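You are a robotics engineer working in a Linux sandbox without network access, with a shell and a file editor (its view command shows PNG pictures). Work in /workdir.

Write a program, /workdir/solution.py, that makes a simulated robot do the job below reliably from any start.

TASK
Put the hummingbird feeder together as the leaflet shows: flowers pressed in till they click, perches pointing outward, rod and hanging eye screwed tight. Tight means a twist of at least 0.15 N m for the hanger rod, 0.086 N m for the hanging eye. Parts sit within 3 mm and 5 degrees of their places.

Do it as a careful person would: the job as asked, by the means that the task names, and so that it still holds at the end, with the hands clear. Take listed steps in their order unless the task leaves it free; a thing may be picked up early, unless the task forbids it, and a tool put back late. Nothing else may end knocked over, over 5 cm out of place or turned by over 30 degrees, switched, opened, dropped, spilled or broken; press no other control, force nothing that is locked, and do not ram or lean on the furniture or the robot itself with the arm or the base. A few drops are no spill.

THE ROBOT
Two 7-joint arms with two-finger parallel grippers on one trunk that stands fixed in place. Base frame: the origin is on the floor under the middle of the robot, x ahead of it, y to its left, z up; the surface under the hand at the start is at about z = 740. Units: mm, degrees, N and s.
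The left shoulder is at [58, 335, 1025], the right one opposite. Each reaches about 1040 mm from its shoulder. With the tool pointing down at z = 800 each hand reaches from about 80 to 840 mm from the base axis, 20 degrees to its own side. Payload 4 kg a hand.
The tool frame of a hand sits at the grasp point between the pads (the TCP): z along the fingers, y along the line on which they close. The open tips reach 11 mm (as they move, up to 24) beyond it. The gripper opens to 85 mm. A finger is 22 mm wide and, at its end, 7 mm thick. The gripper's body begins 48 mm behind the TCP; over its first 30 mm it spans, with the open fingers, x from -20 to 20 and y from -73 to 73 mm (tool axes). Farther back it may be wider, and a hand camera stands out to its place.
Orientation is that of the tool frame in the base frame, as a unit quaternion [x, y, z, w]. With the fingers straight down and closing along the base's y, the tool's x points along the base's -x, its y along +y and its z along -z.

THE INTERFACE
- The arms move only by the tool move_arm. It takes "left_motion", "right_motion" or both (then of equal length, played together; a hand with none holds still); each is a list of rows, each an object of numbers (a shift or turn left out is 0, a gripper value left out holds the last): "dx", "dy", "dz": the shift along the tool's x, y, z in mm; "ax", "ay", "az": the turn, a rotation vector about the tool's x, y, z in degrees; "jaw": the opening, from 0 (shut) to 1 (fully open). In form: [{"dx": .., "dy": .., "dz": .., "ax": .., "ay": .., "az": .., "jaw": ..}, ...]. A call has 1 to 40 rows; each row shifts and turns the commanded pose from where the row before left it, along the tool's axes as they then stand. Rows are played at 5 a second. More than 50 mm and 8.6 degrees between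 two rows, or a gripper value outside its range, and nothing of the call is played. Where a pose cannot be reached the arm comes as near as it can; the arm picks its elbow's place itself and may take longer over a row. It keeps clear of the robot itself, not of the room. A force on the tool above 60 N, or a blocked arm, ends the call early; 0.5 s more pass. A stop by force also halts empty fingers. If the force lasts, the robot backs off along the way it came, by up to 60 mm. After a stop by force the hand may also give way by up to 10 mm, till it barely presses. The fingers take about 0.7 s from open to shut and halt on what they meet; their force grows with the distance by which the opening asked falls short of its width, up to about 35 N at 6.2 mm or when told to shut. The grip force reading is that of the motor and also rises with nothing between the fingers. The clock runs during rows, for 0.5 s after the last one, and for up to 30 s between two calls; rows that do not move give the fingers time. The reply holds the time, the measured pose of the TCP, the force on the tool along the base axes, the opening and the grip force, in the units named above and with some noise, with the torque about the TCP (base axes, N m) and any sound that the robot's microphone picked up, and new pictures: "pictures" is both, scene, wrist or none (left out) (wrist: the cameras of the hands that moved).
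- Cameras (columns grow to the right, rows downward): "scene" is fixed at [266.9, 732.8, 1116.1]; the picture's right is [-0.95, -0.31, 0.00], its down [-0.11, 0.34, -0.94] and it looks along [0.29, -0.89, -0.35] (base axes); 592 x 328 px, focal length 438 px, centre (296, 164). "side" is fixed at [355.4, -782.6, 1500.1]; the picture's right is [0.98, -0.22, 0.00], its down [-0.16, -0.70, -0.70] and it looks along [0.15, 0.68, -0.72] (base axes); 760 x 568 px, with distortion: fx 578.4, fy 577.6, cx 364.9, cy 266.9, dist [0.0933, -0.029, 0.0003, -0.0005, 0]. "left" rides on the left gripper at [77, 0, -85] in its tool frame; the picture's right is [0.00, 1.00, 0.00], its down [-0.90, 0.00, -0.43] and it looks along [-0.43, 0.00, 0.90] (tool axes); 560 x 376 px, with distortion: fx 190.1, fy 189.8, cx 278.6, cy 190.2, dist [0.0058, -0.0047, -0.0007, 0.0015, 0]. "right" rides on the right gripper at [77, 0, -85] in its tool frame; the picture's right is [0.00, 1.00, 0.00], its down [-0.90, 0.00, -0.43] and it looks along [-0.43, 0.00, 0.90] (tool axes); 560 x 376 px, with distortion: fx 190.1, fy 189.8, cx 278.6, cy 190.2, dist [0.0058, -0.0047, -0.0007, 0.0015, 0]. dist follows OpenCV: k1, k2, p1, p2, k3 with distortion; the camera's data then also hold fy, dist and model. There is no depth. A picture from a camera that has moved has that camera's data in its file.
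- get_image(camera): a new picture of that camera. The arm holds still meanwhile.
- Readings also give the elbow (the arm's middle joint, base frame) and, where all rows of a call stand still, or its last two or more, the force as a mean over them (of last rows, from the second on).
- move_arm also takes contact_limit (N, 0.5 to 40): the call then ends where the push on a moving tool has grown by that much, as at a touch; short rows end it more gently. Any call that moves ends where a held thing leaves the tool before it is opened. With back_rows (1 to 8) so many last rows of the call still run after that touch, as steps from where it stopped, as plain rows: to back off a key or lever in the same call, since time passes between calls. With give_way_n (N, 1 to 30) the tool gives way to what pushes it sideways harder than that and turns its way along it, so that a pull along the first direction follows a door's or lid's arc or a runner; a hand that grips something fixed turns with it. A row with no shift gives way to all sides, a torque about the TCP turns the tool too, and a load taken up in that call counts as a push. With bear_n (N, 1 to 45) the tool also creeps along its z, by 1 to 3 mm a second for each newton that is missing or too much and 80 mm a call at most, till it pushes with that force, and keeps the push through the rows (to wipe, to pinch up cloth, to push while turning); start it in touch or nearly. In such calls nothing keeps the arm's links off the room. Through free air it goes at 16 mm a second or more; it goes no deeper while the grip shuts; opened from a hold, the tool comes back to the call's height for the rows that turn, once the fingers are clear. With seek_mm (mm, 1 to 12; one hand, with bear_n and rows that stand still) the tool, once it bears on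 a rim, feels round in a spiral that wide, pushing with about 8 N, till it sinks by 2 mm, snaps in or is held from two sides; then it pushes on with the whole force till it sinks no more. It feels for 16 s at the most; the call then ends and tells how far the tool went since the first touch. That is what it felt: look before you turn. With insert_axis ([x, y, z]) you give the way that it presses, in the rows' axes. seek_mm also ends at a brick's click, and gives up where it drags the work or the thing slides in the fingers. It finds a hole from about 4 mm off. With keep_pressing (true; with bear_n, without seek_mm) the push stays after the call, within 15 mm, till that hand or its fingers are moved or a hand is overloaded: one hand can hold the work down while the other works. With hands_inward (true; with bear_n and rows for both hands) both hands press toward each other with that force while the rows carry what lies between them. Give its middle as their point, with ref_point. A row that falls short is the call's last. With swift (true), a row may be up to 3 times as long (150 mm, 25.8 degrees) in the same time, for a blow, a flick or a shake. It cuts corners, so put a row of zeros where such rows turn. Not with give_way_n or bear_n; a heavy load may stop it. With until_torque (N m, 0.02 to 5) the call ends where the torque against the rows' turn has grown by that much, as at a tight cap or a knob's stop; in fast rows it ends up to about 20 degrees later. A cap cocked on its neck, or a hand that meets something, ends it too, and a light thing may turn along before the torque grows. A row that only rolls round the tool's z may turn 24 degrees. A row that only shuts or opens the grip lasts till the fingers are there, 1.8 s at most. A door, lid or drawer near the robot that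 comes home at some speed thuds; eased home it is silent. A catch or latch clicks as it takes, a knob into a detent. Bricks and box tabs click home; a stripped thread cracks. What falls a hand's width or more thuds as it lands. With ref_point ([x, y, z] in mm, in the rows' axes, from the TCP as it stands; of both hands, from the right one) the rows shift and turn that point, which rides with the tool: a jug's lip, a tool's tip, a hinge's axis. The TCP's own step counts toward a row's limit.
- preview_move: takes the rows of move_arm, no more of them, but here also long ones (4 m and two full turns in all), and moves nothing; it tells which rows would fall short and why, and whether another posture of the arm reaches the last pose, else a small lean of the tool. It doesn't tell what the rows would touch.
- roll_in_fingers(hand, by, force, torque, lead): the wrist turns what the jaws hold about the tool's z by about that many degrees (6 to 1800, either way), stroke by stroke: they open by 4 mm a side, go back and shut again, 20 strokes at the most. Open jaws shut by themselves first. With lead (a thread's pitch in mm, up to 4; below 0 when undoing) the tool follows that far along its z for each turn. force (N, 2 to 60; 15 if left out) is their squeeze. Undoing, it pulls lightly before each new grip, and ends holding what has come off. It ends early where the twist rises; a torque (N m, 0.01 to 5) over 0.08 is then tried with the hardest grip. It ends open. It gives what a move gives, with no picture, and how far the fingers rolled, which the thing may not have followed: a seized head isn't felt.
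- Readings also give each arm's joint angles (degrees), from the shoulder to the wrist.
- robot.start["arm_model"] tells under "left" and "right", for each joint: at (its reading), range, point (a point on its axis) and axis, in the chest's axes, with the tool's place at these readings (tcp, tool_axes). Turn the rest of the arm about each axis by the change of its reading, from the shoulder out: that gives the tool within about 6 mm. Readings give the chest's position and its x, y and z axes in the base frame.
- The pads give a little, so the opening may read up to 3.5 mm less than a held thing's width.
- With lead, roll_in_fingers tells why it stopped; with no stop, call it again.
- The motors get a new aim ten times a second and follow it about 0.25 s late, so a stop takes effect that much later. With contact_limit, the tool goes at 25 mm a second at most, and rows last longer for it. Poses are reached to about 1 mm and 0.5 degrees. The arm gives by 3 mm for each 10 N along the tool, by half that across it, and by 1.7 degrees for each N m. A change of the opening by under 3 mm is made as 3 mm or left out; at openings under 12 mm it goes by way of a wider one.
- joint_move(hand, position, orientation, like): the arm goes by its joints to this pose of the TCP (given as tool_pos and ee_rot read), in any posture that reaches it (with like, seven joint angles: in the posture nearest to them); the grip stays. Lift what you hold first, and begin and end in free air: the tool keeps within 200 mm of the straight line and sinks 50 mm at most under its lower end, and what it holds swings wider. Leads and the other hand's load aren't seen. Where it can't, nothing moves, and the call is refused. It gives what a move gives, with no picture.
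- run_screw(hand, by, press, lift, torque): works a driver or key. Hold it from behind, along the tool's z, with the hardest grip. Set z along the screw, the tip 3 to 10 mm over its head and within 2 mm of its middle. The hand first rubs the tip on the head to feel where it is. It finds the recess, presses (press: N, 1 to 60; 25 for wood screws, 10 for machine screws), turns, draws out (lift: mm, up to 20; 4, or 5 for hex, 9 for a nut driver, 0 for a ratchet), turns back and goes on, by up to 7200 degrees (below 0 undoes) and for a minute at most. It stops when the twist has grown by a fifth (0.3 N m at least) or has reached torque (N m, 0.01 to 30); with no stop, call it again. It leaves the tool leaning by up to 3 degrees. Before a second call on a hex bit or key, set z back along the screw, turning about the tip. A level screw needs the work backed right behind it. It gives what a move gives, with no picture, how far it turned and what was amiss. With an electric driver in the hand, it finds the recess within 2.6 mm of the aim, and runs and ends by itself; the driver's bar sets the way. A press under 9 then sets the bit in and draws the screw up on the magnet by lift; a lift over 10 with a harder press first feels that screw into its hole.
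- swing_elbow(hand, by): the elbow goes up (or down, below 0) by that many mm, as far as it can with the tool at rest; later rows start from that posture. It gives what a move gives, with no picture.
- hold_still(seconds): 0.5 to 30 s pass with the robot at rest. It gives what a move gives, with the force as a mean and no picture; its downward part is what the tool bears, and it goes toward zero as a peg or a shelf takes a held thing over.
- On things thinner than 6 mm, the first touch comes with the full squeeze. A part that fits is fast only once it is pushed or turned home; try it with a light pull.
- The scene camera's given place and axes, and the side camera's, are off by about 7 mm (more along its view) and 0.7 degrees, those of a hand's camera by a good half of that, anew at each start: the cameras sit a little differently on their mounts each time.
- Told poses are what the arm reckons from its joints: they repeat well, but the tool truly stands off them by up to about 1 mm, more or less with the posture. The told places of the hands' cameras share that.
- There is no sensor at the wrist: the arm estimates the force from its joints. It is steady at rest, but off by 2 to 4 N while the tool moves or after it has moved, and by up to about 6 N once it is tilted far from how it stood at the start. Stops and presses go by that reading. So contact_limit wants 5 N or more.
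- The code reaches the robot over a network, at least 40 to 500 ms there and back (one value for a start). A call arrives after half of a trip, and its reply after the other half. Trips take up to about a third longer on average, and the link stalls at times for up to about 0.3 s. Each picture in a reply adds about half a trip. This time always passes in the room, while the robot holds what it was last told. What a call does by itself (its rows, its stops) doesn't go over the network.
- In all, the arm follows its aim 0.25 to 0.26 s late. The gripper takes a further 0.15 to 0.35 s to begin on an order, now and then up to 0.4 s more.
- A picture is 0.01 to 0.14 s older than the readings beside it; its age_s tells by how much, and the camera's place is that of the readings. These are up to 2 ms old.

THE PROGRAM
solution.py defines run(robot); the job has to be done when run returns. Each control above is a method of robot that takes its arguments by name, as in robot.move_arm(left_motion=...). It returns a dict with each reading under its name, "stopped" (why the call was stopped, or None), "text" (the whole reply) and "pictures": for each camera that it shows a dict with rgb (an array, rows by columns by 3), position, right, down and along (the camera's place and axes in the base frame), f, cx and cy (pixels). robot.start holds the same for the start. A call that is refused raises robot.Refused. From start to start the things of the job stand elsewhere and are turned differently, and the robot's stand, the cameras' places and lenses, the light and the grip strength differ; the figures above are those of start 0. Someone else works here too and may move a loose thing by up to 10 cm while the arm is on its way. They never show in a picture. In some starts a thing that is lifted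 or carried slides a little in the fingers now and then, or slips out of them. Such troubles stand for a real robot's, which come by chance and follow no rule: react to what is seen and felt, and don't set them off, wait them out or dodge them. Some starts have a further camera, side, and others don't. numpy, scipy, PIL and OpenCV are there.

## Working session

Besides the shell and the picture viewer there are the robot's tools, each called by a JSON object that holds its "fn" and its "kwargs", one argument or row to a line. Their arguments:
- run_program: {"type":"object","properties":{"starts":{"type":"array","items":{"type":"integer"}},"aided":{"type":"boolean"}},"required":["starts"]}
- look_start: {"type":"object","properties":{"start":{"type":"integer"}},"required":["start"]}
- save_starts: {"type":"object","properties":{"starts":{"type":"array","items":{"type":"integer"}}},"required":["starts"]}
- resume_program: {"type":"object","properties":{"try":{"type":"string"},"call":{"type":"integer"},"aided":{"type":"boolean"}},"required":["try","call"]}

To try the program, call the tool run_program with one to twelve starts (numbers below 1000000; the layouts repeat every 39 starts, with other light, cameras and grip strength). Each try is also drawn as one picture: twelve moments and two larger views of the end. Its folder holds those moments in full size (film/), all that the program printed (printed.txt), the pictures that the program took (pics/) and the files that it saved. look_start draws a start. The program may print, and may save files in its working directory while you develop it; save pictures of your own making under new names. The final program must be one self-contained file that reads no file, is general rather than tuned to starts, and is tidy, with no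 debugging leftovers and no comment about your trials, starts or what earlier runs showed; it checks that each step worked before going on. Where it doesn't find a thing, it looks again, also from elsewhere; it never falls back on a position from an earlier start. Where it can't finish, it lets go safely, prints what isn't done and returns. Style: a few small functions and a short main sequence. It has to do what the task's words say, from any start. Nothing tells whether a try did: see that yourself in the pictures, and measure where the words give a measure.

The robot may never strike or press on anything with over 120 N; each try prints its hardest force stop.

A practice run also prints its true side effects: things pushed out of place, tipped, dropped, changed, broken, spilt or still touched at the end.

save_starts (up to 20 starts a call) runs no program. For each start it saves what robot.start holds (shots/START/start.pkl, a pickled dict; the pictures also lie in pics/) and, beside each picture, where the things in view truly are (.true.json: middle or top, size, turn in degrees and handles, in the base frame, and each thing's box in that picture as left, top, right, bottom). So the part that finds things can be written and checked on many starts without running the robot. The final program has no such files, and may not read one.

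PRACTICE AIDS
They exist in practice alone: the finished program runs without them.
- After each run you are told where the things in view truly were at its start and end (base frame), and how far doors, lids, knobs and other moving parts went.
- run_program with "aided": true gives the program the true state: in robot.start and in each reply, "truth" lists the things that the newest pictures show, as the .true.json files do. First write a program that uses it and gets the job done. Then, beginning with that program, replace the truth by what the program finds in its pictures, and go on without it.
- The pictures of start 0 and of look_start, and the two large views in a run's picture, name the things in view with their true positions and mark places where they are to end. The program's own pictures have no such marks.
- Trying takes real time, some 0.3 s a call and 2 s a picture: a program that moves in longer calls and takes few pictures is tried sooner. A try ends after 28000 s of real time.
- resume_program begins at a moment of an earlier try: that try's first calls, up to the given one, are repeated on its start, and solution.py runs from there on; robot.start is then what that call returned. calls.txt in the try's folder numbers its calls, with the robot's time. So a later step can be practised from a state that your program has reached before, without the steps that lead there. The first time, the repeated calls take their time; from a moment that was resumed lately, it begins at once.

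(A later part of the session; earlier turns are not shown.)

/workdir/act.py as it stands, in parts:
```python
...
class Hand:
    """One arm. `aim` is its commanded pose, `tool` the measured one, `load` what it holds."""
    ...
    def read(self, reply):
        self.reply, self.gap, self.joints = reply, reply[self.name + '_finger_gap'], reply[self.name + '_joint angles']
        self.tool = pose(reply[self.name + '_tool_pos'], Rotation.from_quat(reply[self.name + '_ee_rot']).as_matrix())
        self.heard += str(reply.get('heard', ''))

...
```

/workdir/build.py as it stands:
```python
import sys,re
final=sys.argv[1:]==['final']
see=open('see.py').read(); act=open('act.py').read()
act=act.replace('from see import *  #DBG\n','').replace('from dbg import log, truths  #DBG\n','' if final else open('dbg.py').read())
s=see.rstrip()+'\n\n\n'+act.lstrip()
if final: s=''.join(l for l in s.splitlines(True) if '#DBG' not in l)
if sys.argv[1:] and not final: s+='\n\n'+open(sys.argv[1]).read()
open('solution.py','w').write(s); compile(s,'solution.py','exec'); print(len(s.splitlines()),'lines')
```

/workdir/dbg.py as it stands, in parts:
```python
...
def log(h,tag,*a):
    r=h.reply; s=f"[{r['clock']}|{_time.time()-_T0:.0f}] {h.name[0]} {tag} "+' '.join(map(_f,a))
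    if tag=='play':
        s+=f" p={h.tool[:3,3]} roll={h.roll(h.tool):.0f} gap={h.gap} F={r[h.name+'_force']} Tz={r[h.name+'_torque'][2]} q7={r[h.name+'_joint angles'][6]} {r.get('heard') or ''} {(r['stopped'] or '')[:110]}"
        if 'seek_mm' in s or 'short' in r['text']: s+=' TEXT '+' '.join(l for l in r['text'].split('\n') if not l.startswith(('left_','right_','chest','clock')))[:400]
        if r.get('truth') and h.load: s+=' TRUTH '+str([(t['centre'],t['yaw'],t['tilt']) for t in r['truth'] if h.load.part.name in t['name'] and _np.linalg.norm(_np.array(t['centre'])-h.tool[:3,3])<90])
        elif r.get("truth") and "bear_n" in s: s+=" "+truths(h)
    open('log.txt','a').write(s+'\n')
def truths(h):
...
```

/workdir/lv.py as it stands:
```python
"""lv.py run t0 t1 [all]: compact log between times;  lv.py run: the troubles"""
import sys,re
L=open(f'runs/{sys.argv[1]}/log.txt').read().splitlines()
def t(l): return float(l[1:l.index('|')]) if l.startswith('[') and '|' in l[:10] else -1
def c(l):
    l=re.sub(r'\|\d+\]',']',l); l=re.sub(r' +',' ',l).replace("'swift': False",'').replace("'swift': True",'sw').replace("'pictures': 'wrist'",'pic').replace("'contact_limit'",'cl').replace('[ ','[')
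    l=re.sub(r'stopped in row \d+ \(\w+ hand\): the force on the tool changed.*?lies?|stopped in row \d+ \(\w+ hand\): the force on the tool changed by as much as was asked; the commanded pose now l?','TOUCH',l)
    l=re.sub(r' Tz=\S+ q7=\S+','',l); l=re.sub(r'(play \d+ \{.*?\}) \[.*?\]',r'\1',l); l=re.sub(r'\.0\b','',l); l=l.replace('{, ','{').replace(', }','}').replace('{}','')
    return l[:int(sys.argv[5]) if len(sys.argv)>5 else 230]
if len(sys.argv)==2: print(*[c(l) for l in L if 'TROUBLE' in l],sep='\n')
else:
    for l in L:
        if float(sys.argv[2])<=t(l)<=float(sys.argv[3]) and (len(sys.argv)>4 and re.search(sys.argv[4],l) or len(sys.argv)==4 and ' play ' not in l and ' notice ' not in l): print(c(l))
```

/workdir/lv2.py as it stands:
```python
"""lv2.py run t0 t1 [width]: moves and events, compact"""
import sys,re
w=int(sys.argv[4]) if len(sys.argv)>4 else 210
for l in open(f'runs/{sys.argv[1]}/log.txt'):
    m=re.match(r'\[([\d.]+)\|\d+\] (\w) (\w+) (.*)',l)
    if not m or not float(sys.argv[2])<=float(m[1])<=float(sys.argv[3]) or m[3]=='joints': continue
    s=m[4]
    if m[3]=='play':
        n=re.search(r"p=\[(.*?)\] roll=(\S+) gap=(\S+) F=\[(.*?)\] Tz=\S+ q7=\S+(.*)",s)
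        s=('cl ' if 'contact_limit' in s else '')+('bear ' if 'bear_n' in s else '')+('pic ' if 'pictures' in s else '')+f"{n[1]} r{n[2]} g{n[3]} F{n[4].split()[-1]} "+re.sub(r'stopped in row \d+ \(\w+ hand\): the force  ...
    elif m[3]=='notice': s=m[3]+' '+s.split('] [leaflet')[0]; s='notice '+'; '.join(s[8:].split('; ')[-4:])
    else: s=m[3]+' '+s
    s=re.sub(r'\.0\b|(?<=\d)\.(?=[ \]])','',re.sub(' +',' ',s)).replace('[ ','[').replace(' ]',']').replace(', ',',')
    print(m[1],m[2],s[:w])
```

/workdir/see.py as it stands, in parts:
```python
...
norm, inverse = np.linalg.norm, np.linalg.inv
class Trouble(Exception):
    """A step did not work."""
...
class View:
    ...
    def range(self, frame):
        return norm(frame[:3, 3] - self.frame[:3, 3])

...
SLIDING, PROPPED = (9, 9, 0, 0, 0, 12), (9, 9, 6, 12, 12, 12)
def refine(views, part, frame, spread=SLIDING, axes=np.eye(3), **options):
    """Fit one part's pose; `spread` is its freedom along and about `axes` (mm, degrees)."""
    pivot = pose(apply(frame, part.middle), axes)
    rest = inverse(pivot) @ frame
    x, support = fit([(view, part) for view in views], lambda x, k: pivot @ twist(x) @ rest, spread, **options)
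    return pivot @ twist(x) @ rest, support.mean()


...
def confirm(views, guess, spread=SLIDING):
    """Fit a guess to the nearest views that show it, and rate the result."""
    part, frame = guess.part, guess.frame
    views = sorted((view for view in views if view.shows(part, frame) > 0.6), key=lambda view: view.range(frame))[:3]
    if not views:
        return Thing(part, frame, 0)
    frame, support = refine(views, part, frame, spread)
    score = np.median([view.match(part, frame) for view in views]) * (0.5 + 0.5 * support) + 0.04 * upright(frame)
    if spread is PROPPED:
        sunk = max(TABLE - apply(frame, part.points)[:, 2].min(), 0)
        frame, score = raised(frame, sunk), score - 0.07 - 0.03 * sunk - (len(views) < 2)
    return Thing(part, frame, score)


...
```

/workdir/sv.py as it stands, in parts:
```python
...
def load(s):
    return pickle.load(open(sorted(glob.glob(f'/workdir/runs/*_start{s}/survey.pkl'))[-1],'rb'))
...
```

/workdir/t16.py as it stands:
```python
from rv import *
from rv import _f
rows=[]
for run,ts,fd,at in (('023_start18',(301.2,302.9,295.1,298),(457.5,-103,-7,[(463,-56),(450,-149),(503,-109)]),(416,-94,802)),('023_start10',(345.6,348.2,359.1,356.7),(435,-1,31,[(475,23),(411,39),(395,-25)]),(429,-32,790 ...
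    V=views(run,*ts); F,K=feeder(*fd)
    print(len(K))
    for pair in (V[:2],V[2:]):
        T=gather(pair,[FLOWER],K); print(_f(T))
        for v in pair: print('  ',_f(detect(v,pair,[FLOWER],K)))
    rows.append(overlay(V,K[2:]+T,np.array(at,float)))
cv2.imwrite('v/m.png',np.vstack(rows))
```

View /workdir/v/m.png

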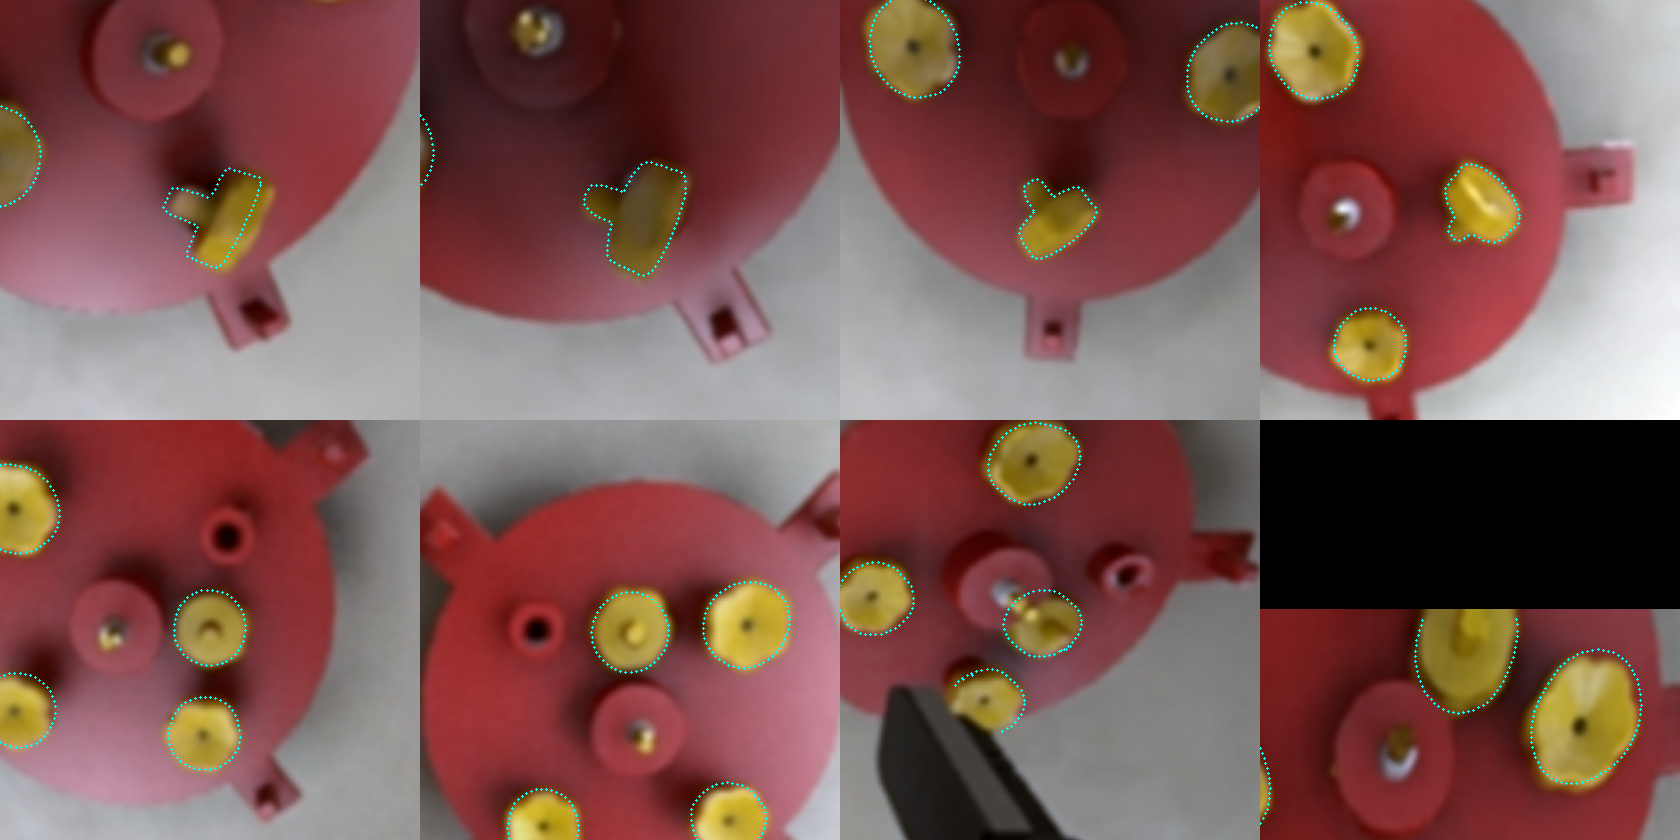

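```bash
cd /workdir; python lv2.py 023_start19 268 345 230 | cut -c1-230; python lv.py 023_start24 880 1100 "swings|TROUB|refit|plan|eye" 260 | tail -24
```

```text
269.4 r pic 467.7 -69.7 850 r200 g28.1 F-2.5 
269.4 r notice perch[715.2 -244.3 740] y-21 t0 s0.91; perch[517.1 -58.4 740] y-168 t0 s0.85; perch[489.3 -170.6 740] y88 t0 s0.77; washer[463.9 181.2 740] y-2 t0 s0.83
269.4 r plan cost 7.6 right perch[517.1 -58.4 740] y-168 t0 s0.85 w16 hc0 lean 0 roll 199 -> [313 33 780] t0 seat
274.8 r 516.8 -58.3 785.7 r199 g28.1 F-2.5 
276.8 r cl 517 -58.3 766.9 r199 g28.1 F-1.8 
278.3 r 517.1 -58.2 767.1 r199 g15.9 F-1.8 
281.4 r pic 312.5 32.1 847.2 r214 g15.9 F-1.2 TRUTH [([297,27,828],-159,0)]
281.4 r refit [-0.55 -0.47 0 0 0 0.31] 0.99 [394.62 62.83] 111.03 TRUE cover [395,64,783] y21 t0 perch [0] 
283.2 r 313.8 31.5 824.7 r214 g15.9 F0.1 TRUTH [([299,26,806],-159,0)]
284.8 r cl 313.9 31.7 817.3 r214 g15.9 F0.9 TRUTH [([299,26,798],-159,0)]
285.9 r pic 313.7 31.5 816.8 r214 g15.9 F0.8 TRUTH [([299,26,798],-159,0)]
285.9 r refit [0.33 0.02 0 0 0 0.06] 0.99 [394.49 63.12] 111.09 TRUE cover [395,64,783] y21 t0 perch [0] 
287.9 r cl 313.9 31.8 807.1 r214 g15.9 F-0.1 TRUTH [([299,27,788],-159,0)]
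287.9 r inserted perch 0.20 [0 0 0]
289.4 r 313.9 31.9 807.2 r214 g28.1 F-0.3 
291.5 r pic 269.4 14.9 890.9 r218 g28.1 F-2 
291.5 r refit [-0.29 -0.04 0 0 0 -0.04] 1.00 [394.63 62.87] 111.06 TRUE cover [395,64,783] y21 t0 perch [0] 
291.5 r perch [-1.06 -0.03 0 0 0 10.23] 0.32
291.5 r TROUBLE a perch does not sit on its peg
291.5 r TROUBLE a perch does not sit on its peg
293.4 r 269.3 14.9 890.3 r218 g40 F-1.9 
295.6 r pic 252.4 -32.7 940.3 r166 g85.1 F-1.6 
298.6 r pic 225.4 39.1 940.3 r275 g85.1 F-0.9 
298.6 r find feeder cover[394.5 63.2 769] y111 t0 s0.84 cover[394.6 62.9 769] y111 t0 s1.00
298.6 r notice perch[715.2 -244.3 740] y-21 t0 s0.91; perch[489.3 -170.6 740] y88 t0 s0.77; washer[463.9 181.2 740] y-2 t0 s0.83; perch[315.1 31.7 781] y-161 t0 s0.53
301.0 r 225.3 39.1 940.3 r275 g85.1 F-0.9 
302.6 r pic 271.5 55.3 890 r270 g85.1 F0.1 
302.6 r refit [0.16 0.09 0 0 0 0.11] 1.00 [394.34 63.34] 111.01 TRUE cover [395,64,783] y21 t0 perch [0] 
302.6 r perch [-1.99 0.63 0 0 0 -0.27] 0.45
302.6 r plan cost 8.9 right perch[489.3 -170.6 740] y88 t0 s0.77 w16 hc0 lean 0 roll 293 -> [363 144 780] t0 seat
305.5 r pic 420.9 -120.3 875.7 r303 g28.5 F-0.1 
307.4 r pic 491.2 -122.3 850.1 r298 g28.5 F-0.7 
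307.4 r notice eye[629.6 -306.7 751.7] y153 t90 s0.69; perch[715.2 -244.3 740] y-21 t0 s0.91; washer[463.9 181.2 740] y-2 t0 s0.83; perch[489.5 -170.1 740] y88 t0 s0.85
307.4 r plan cost 7.6 right perch[489.5 -170.1 740] y88 t0 s0.85 w16 hc0 lean 0 roll 293 -> [363 144 780] t0 seat
311.3 r  489.2 -170.1 785.7 r293 g28.5 F-2.1 
313.2 r cl 489.6 -170.3 767.8 r293 g28.5 F-1.1 
314.7 r  489.7 -170.2 768 r293 g15.9 F-1 
318.8 r pic 361.8 142.8 847.4 r307 g15.9 F-0.4 TRUTH [([356,158,827],111,0)]
318.8 r refit [0.36 -0.65 0 0 0 -0.06] 1.00 [394.82 63.91] 110.95 TRUE cover [395,64,783] y21 t0 perch [0,0] 
320.6 r 364.7 144.8 826.3 r307 g15.9 F-1.2 TRUTH [([359,160,806],111,0)]
322.2 r cl 364.3 144.7 818 r307 g15.9 F-1.1 TRUTH [([358,160,798],111,0)]
323.3 r pic 364.3 144.7 818.1 r307 g15.9 F-1.2 TRUTH [([359,160,798],111,0)]
323.3 r refit [-0.4 0.25 0 0 0 -0.28] 1.00 [394.73 63.44] 110.68 TRUE cover [395,64,783] y21 t0 perch [0,0] 
325.2 r cl 364.5 144.9 808.2 r307 g15.9 F-1 TRUTH [([359,160,788],111,0)]
325.2 r inserted perch 0.40 [0 0 0]
326.7 r 364.5 145 808.2 r307 g28.1 F-0.9 
328.6 r pic 347.2 189.5 890.6 r310 g28.1 F-1.2 
328.6 r refit [0.28 -0.08 0 0 0 -0.16] 1.00 [394.71 63.73] 110.52 TRUE cover [395,64,783] y21 t0 perch [0,0] 
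328.6 r perch [-0.14 -0.71 0 0 0 0.6] 0.60
328.6 r plan cost 10.4 right perch[715.2 -244.3 740] y-21 t0 s0.91 w16 hc0 lean 0 roll 209 -> [425 -17 780] t0 seat
332.1 r pic 694.4 -163.1 874.9 r216 g28.1 F-4 
334.0 r pic 669.5 -227 850.3 r211 g28.1 F-1.9 
334.0 r notice washer[463.9 181.2 740] y-2 t0 s0.83; perch[715.1 -244.2 740] y-21 t0 s0.93; washer[855 -145.6 752.9] y9 t90 s0.62; eye[629.7 -306.8 751.7] y155 t90 s0.74
334.0 r plan cost 7.6 right perch[715.1 -244.2 740] y-21 t0 s0.93 w16 hc0 lean 0 roll 209 -> [476 94 780] t0 seat
338.0 r  715.5 -244.8 785.5 r209 g28.1 F-0.8 
340.0 r cl 714.6 -244.4 767.9 r209 g28.1 F1.3 
341.5 r  714.7 -244.3 767 r209 g15.9 F1.8 
[891.2] l eye -1 TRUE cover [473, -61, 783] y43 t0 perch [2, 2, 2, 3] rod[473, -61, 870]y-50 eye[474, -61, 947]y159
[893.6] l eye 2 TRUE cover [473, -61, 783] y43 t0 perch [2, 2, 2, 3] rod[473, -61, 870]y-50 eye[474, -62, 947]y113
[896.1] l eye -2 TRUE cover [473, -61, 783] y43 t0 perch [2, 2, 2, 3] rod[474, -61, 870]y-50 eye[473, -62, 947]y69
[904.1] l refit [-0.32 -1.46 0. 0. 0. 1.78] 1.00 [472.7 -58.78] -136.94 TRUE cover [473, -61, 783] y43 t0 perch [2, 2, 2, 3] rod[473, -61, 870]y-50 eye[473, -61, 947]y69
[908.2] l play 3 {'bear_n': 10} p=[473.6 -58.6 969. ] roll=293 gap=4.3 F=[1.1, -0.2, 10] TRUE cover [473, -61, 783] y43 t0 perch [2, 2, 2, 3] rod[473, -61, 870]y-50 eye[473, -61, 947]y69
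[910.5] l eye -7 TRUE cover [471, -60, 783] y34 t0 perch [2, 1, 2, 2] rod[471, -60, 870]y-60 eye[471, -60, 947]y24
[913] l eye 43 TRUE cover [471, -58, 783] y86 t0 perch [3, 3, 4, 4] rod[471, -58, 870]y-98 eye[470, -58, 947]y-20
[918.4] l refit [-2.48 -2.01 0. 0. 0. 1.28] 0.99 [470.95 -56.1 ] -94.66 TRUE cover [471, -58, 783] y85 t0 perch [4, 3, 4, 4] rod[471, -58, 870]y-98 eye[471, -58, 947]y-21
[922.9] l refit [-0.37 -0.86 0. 0. 0. 0.07] 1.00 [470.12 -55.66] -94.59 TRUE cover [471, -58, 783] y85 t0 perch [4, 3, 4, 4] rod[471, -58, 870]y-98 eye[471, -58, 947]y-21
[926.6] l refit [0.28 0.08 0. 0. 0. -0.01] 1.00 [470.18 -55.95] -94.60 TRUE cover [471, -58, 783] y85 t0 perch [4, 3, 4, 4] rod[471, -58, 870]y-98 eye[471, -58, 947]y-21
[926.6] l swings [0.88; 2.73] [0.92; 4.77] [0.84; 2.89] [0.90; 3.42]
[930.8] l refit [-0.43 0.15 0. 0. 0. -0.06] 0.99 [470.37 -55.54] -94.66 TRUE cover [471, -58, 783] y85 t0 perch [4, 3, 4, 4] rod[471, -58, 870]y-98 eye[471, -58, 947]y-21
[940.7] l refit [-0.54 -0.03 0. 0. 0. 0.32] 1.00 [470.38 -54.99] -94.33 TRUE cover [471, -57, 783] y86 t0 perch [3, 3, 4, -1] rod[471, -57, 870]y-98 eye[471, -57, 947]y-20
[944.4] l refit [0.73 -0.14 0. 0. 0. 0.52] 1.00 [470.19 -55.71] -93.81 TRUE cover [471, -57, 783] y86 t0 perch [3, 3, 4, -1] rod[471, -57, 870]y-98 eye[471, -57, 947]y-20
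[944.4] l swings [0.86; 2.33] [0.94; 0.43] [0.91; 3.65] [0.93; 4.35]
[944.4] l TROUBLE a perch does not point outward
[951.8] l notice [eye[865. 618.7 751.7] y-23 t90 s0.56; washer[292.6 337.8 752.9] y111 t90 s0.58] [leaflet[824.4 -111.5 740. ] y1 t0 s1.00; rack[494.7 -381. 740. ] y90 t0 s0.88]
[954.7] l refit [0.42 -0.03 0. 0. 0. 0.05] 1.00 [470.32 -55.82] -93.83 TRUE cover [471, -57, 783] y86 t0 perch [3, 3, 4, -1] rod[471, -57, 870]y-98 eye[471, -57, 947]y-20
[958.7] l refit [-0.82 0.03 0. 0. 0. -0.12] 1.00 [470.41 -55. ] -93.96 TRUE cover [471, -57, 783] y86 t0 perch [3, 3, 4, -1] rod[471, -57, 870]y-98 eye[471, -57, 947]y-20
[958.7] l swings [0.86; 2.16] [0.91; -1.15] [0.89; 3.02] [0.94; 3.78]
[964.3] l refit [0.45 -0.06 0. 0. 0. 0.32] 1.00 [470.32 -55.45] -93.64 TRUE cover [471, -57, 783] y86 t0 perch [3, 3, 4, -1] rod[471, -57, 870]y-98 eye[471, -57, 947]y-20
[973.9] l refit [0.1 -0.31 0. 0. 0. -0.97] 1.00 [470. -55.53] -94.62 TRUE cover [471, -57, 783] y86 t0 perch [2, 2, 0, -2] rod[471, -57, 870]y-98 eye[471, -57, 947]y-21
[977.8] l refit [-0.63 0.24 0. 0. 0. 0.27] 1.00 [470.29 -54.92] -94.35 TRUE cover [471, -57, 783] y86 t0 perch [2, 2, 0, -2] rod[471, -57, 870]y-98 eye[471, -57, 947]y-21
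[977.8] l swings [0.94; 1.92] [0.93; -0.57] [0.90; 2.55] [0.90; 1.12]
```

```bash
cd /workdir; python - <<'E'
a=open('act.py').read(); s=open('see.py').read(); d=open('dbg.py').read()
def rep(t,old,new):
    assert t.count(old)==1,(t.count(old),old); return t.replace(old,new)
s=rep(s,"""    frame, support = refine(views, part, frame, spread)
""","""    for _ in range(1 + (spread is PROPPED)):
        frame, support = refine(views, part, frame, spread)
""")
d=rep(d,"""    open('log.txt','a')""","""    if tag=='plan' and a[0] and a[0].hold and r.get('truth'):
        th=a[0].thing; s+=f' MID {th.middle.round()} TRUTH '+str([(t['centre'],t['yaw'],t['tilt']) for t in r['truth'] if th.part.name in t['name'] and _np.linalg.norm(_np.array(t['centre'])-th.middle)<40])
    open('log.txt','a')""")
open('see.py','w').write(s); open('dbg.py','w').write(d)
E
cat > x5.py <<'E'
# practice only: drop carried parts now and then, to exercise the recovery
_play, _run = Hand.play, run
def play(self, rows, look=False, **options):
    if self.load and len(rows) > 7 and not {'contact_limit', 'bear_n'} & set(options) and _rng.random() < _P and _n[0] < 4:
        _n[0] += 1
        k = int(len(rows) * _rng.uniform(0.35, 0.85)); part = self.load.part.name
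        rows = [dict(r) for r in rows[:min(k + 3, 40)]]; rows[min(k, len(rows) - 1)]['jaw'] = min(1, (self.gap + 14) / 85)
        self.load = None
        _play(self, rows, **options); _play(self, [{'jaw': 0}])
        log(self, 'DROPPED', part)
        raise Trouble('a part slipped out of the fingers')
    return _play(self, rows, look, **options)
Hand.play = play
_P, _n = 0.22, [0]
def run(robot):
    global _rng
    _rng = np.random.default_rng(int(abs(sum(robot.start['left_joint angles'])) * 10) + 1)
    _run(robot)
E
python t16.py | grep -v "^  " ; python build.py x5.py
```

```text
5
[flower[424.5 -88.  801.2] y-50 t73 s0.56; flower[591.2 360.4 752.7] y-17 t90 s0.57]
[flower[424.  -87.5 796.6] y-53 t71 s0.62; flower[655.9 -83.9 740. ] y1 t0 s0.49]
5
[flower[430.  -33.3 779.8] y-1 t0 s0.74]
[flower[429.1 -31.  799.6] y-1 t180 s0.69]
1452 lines
```

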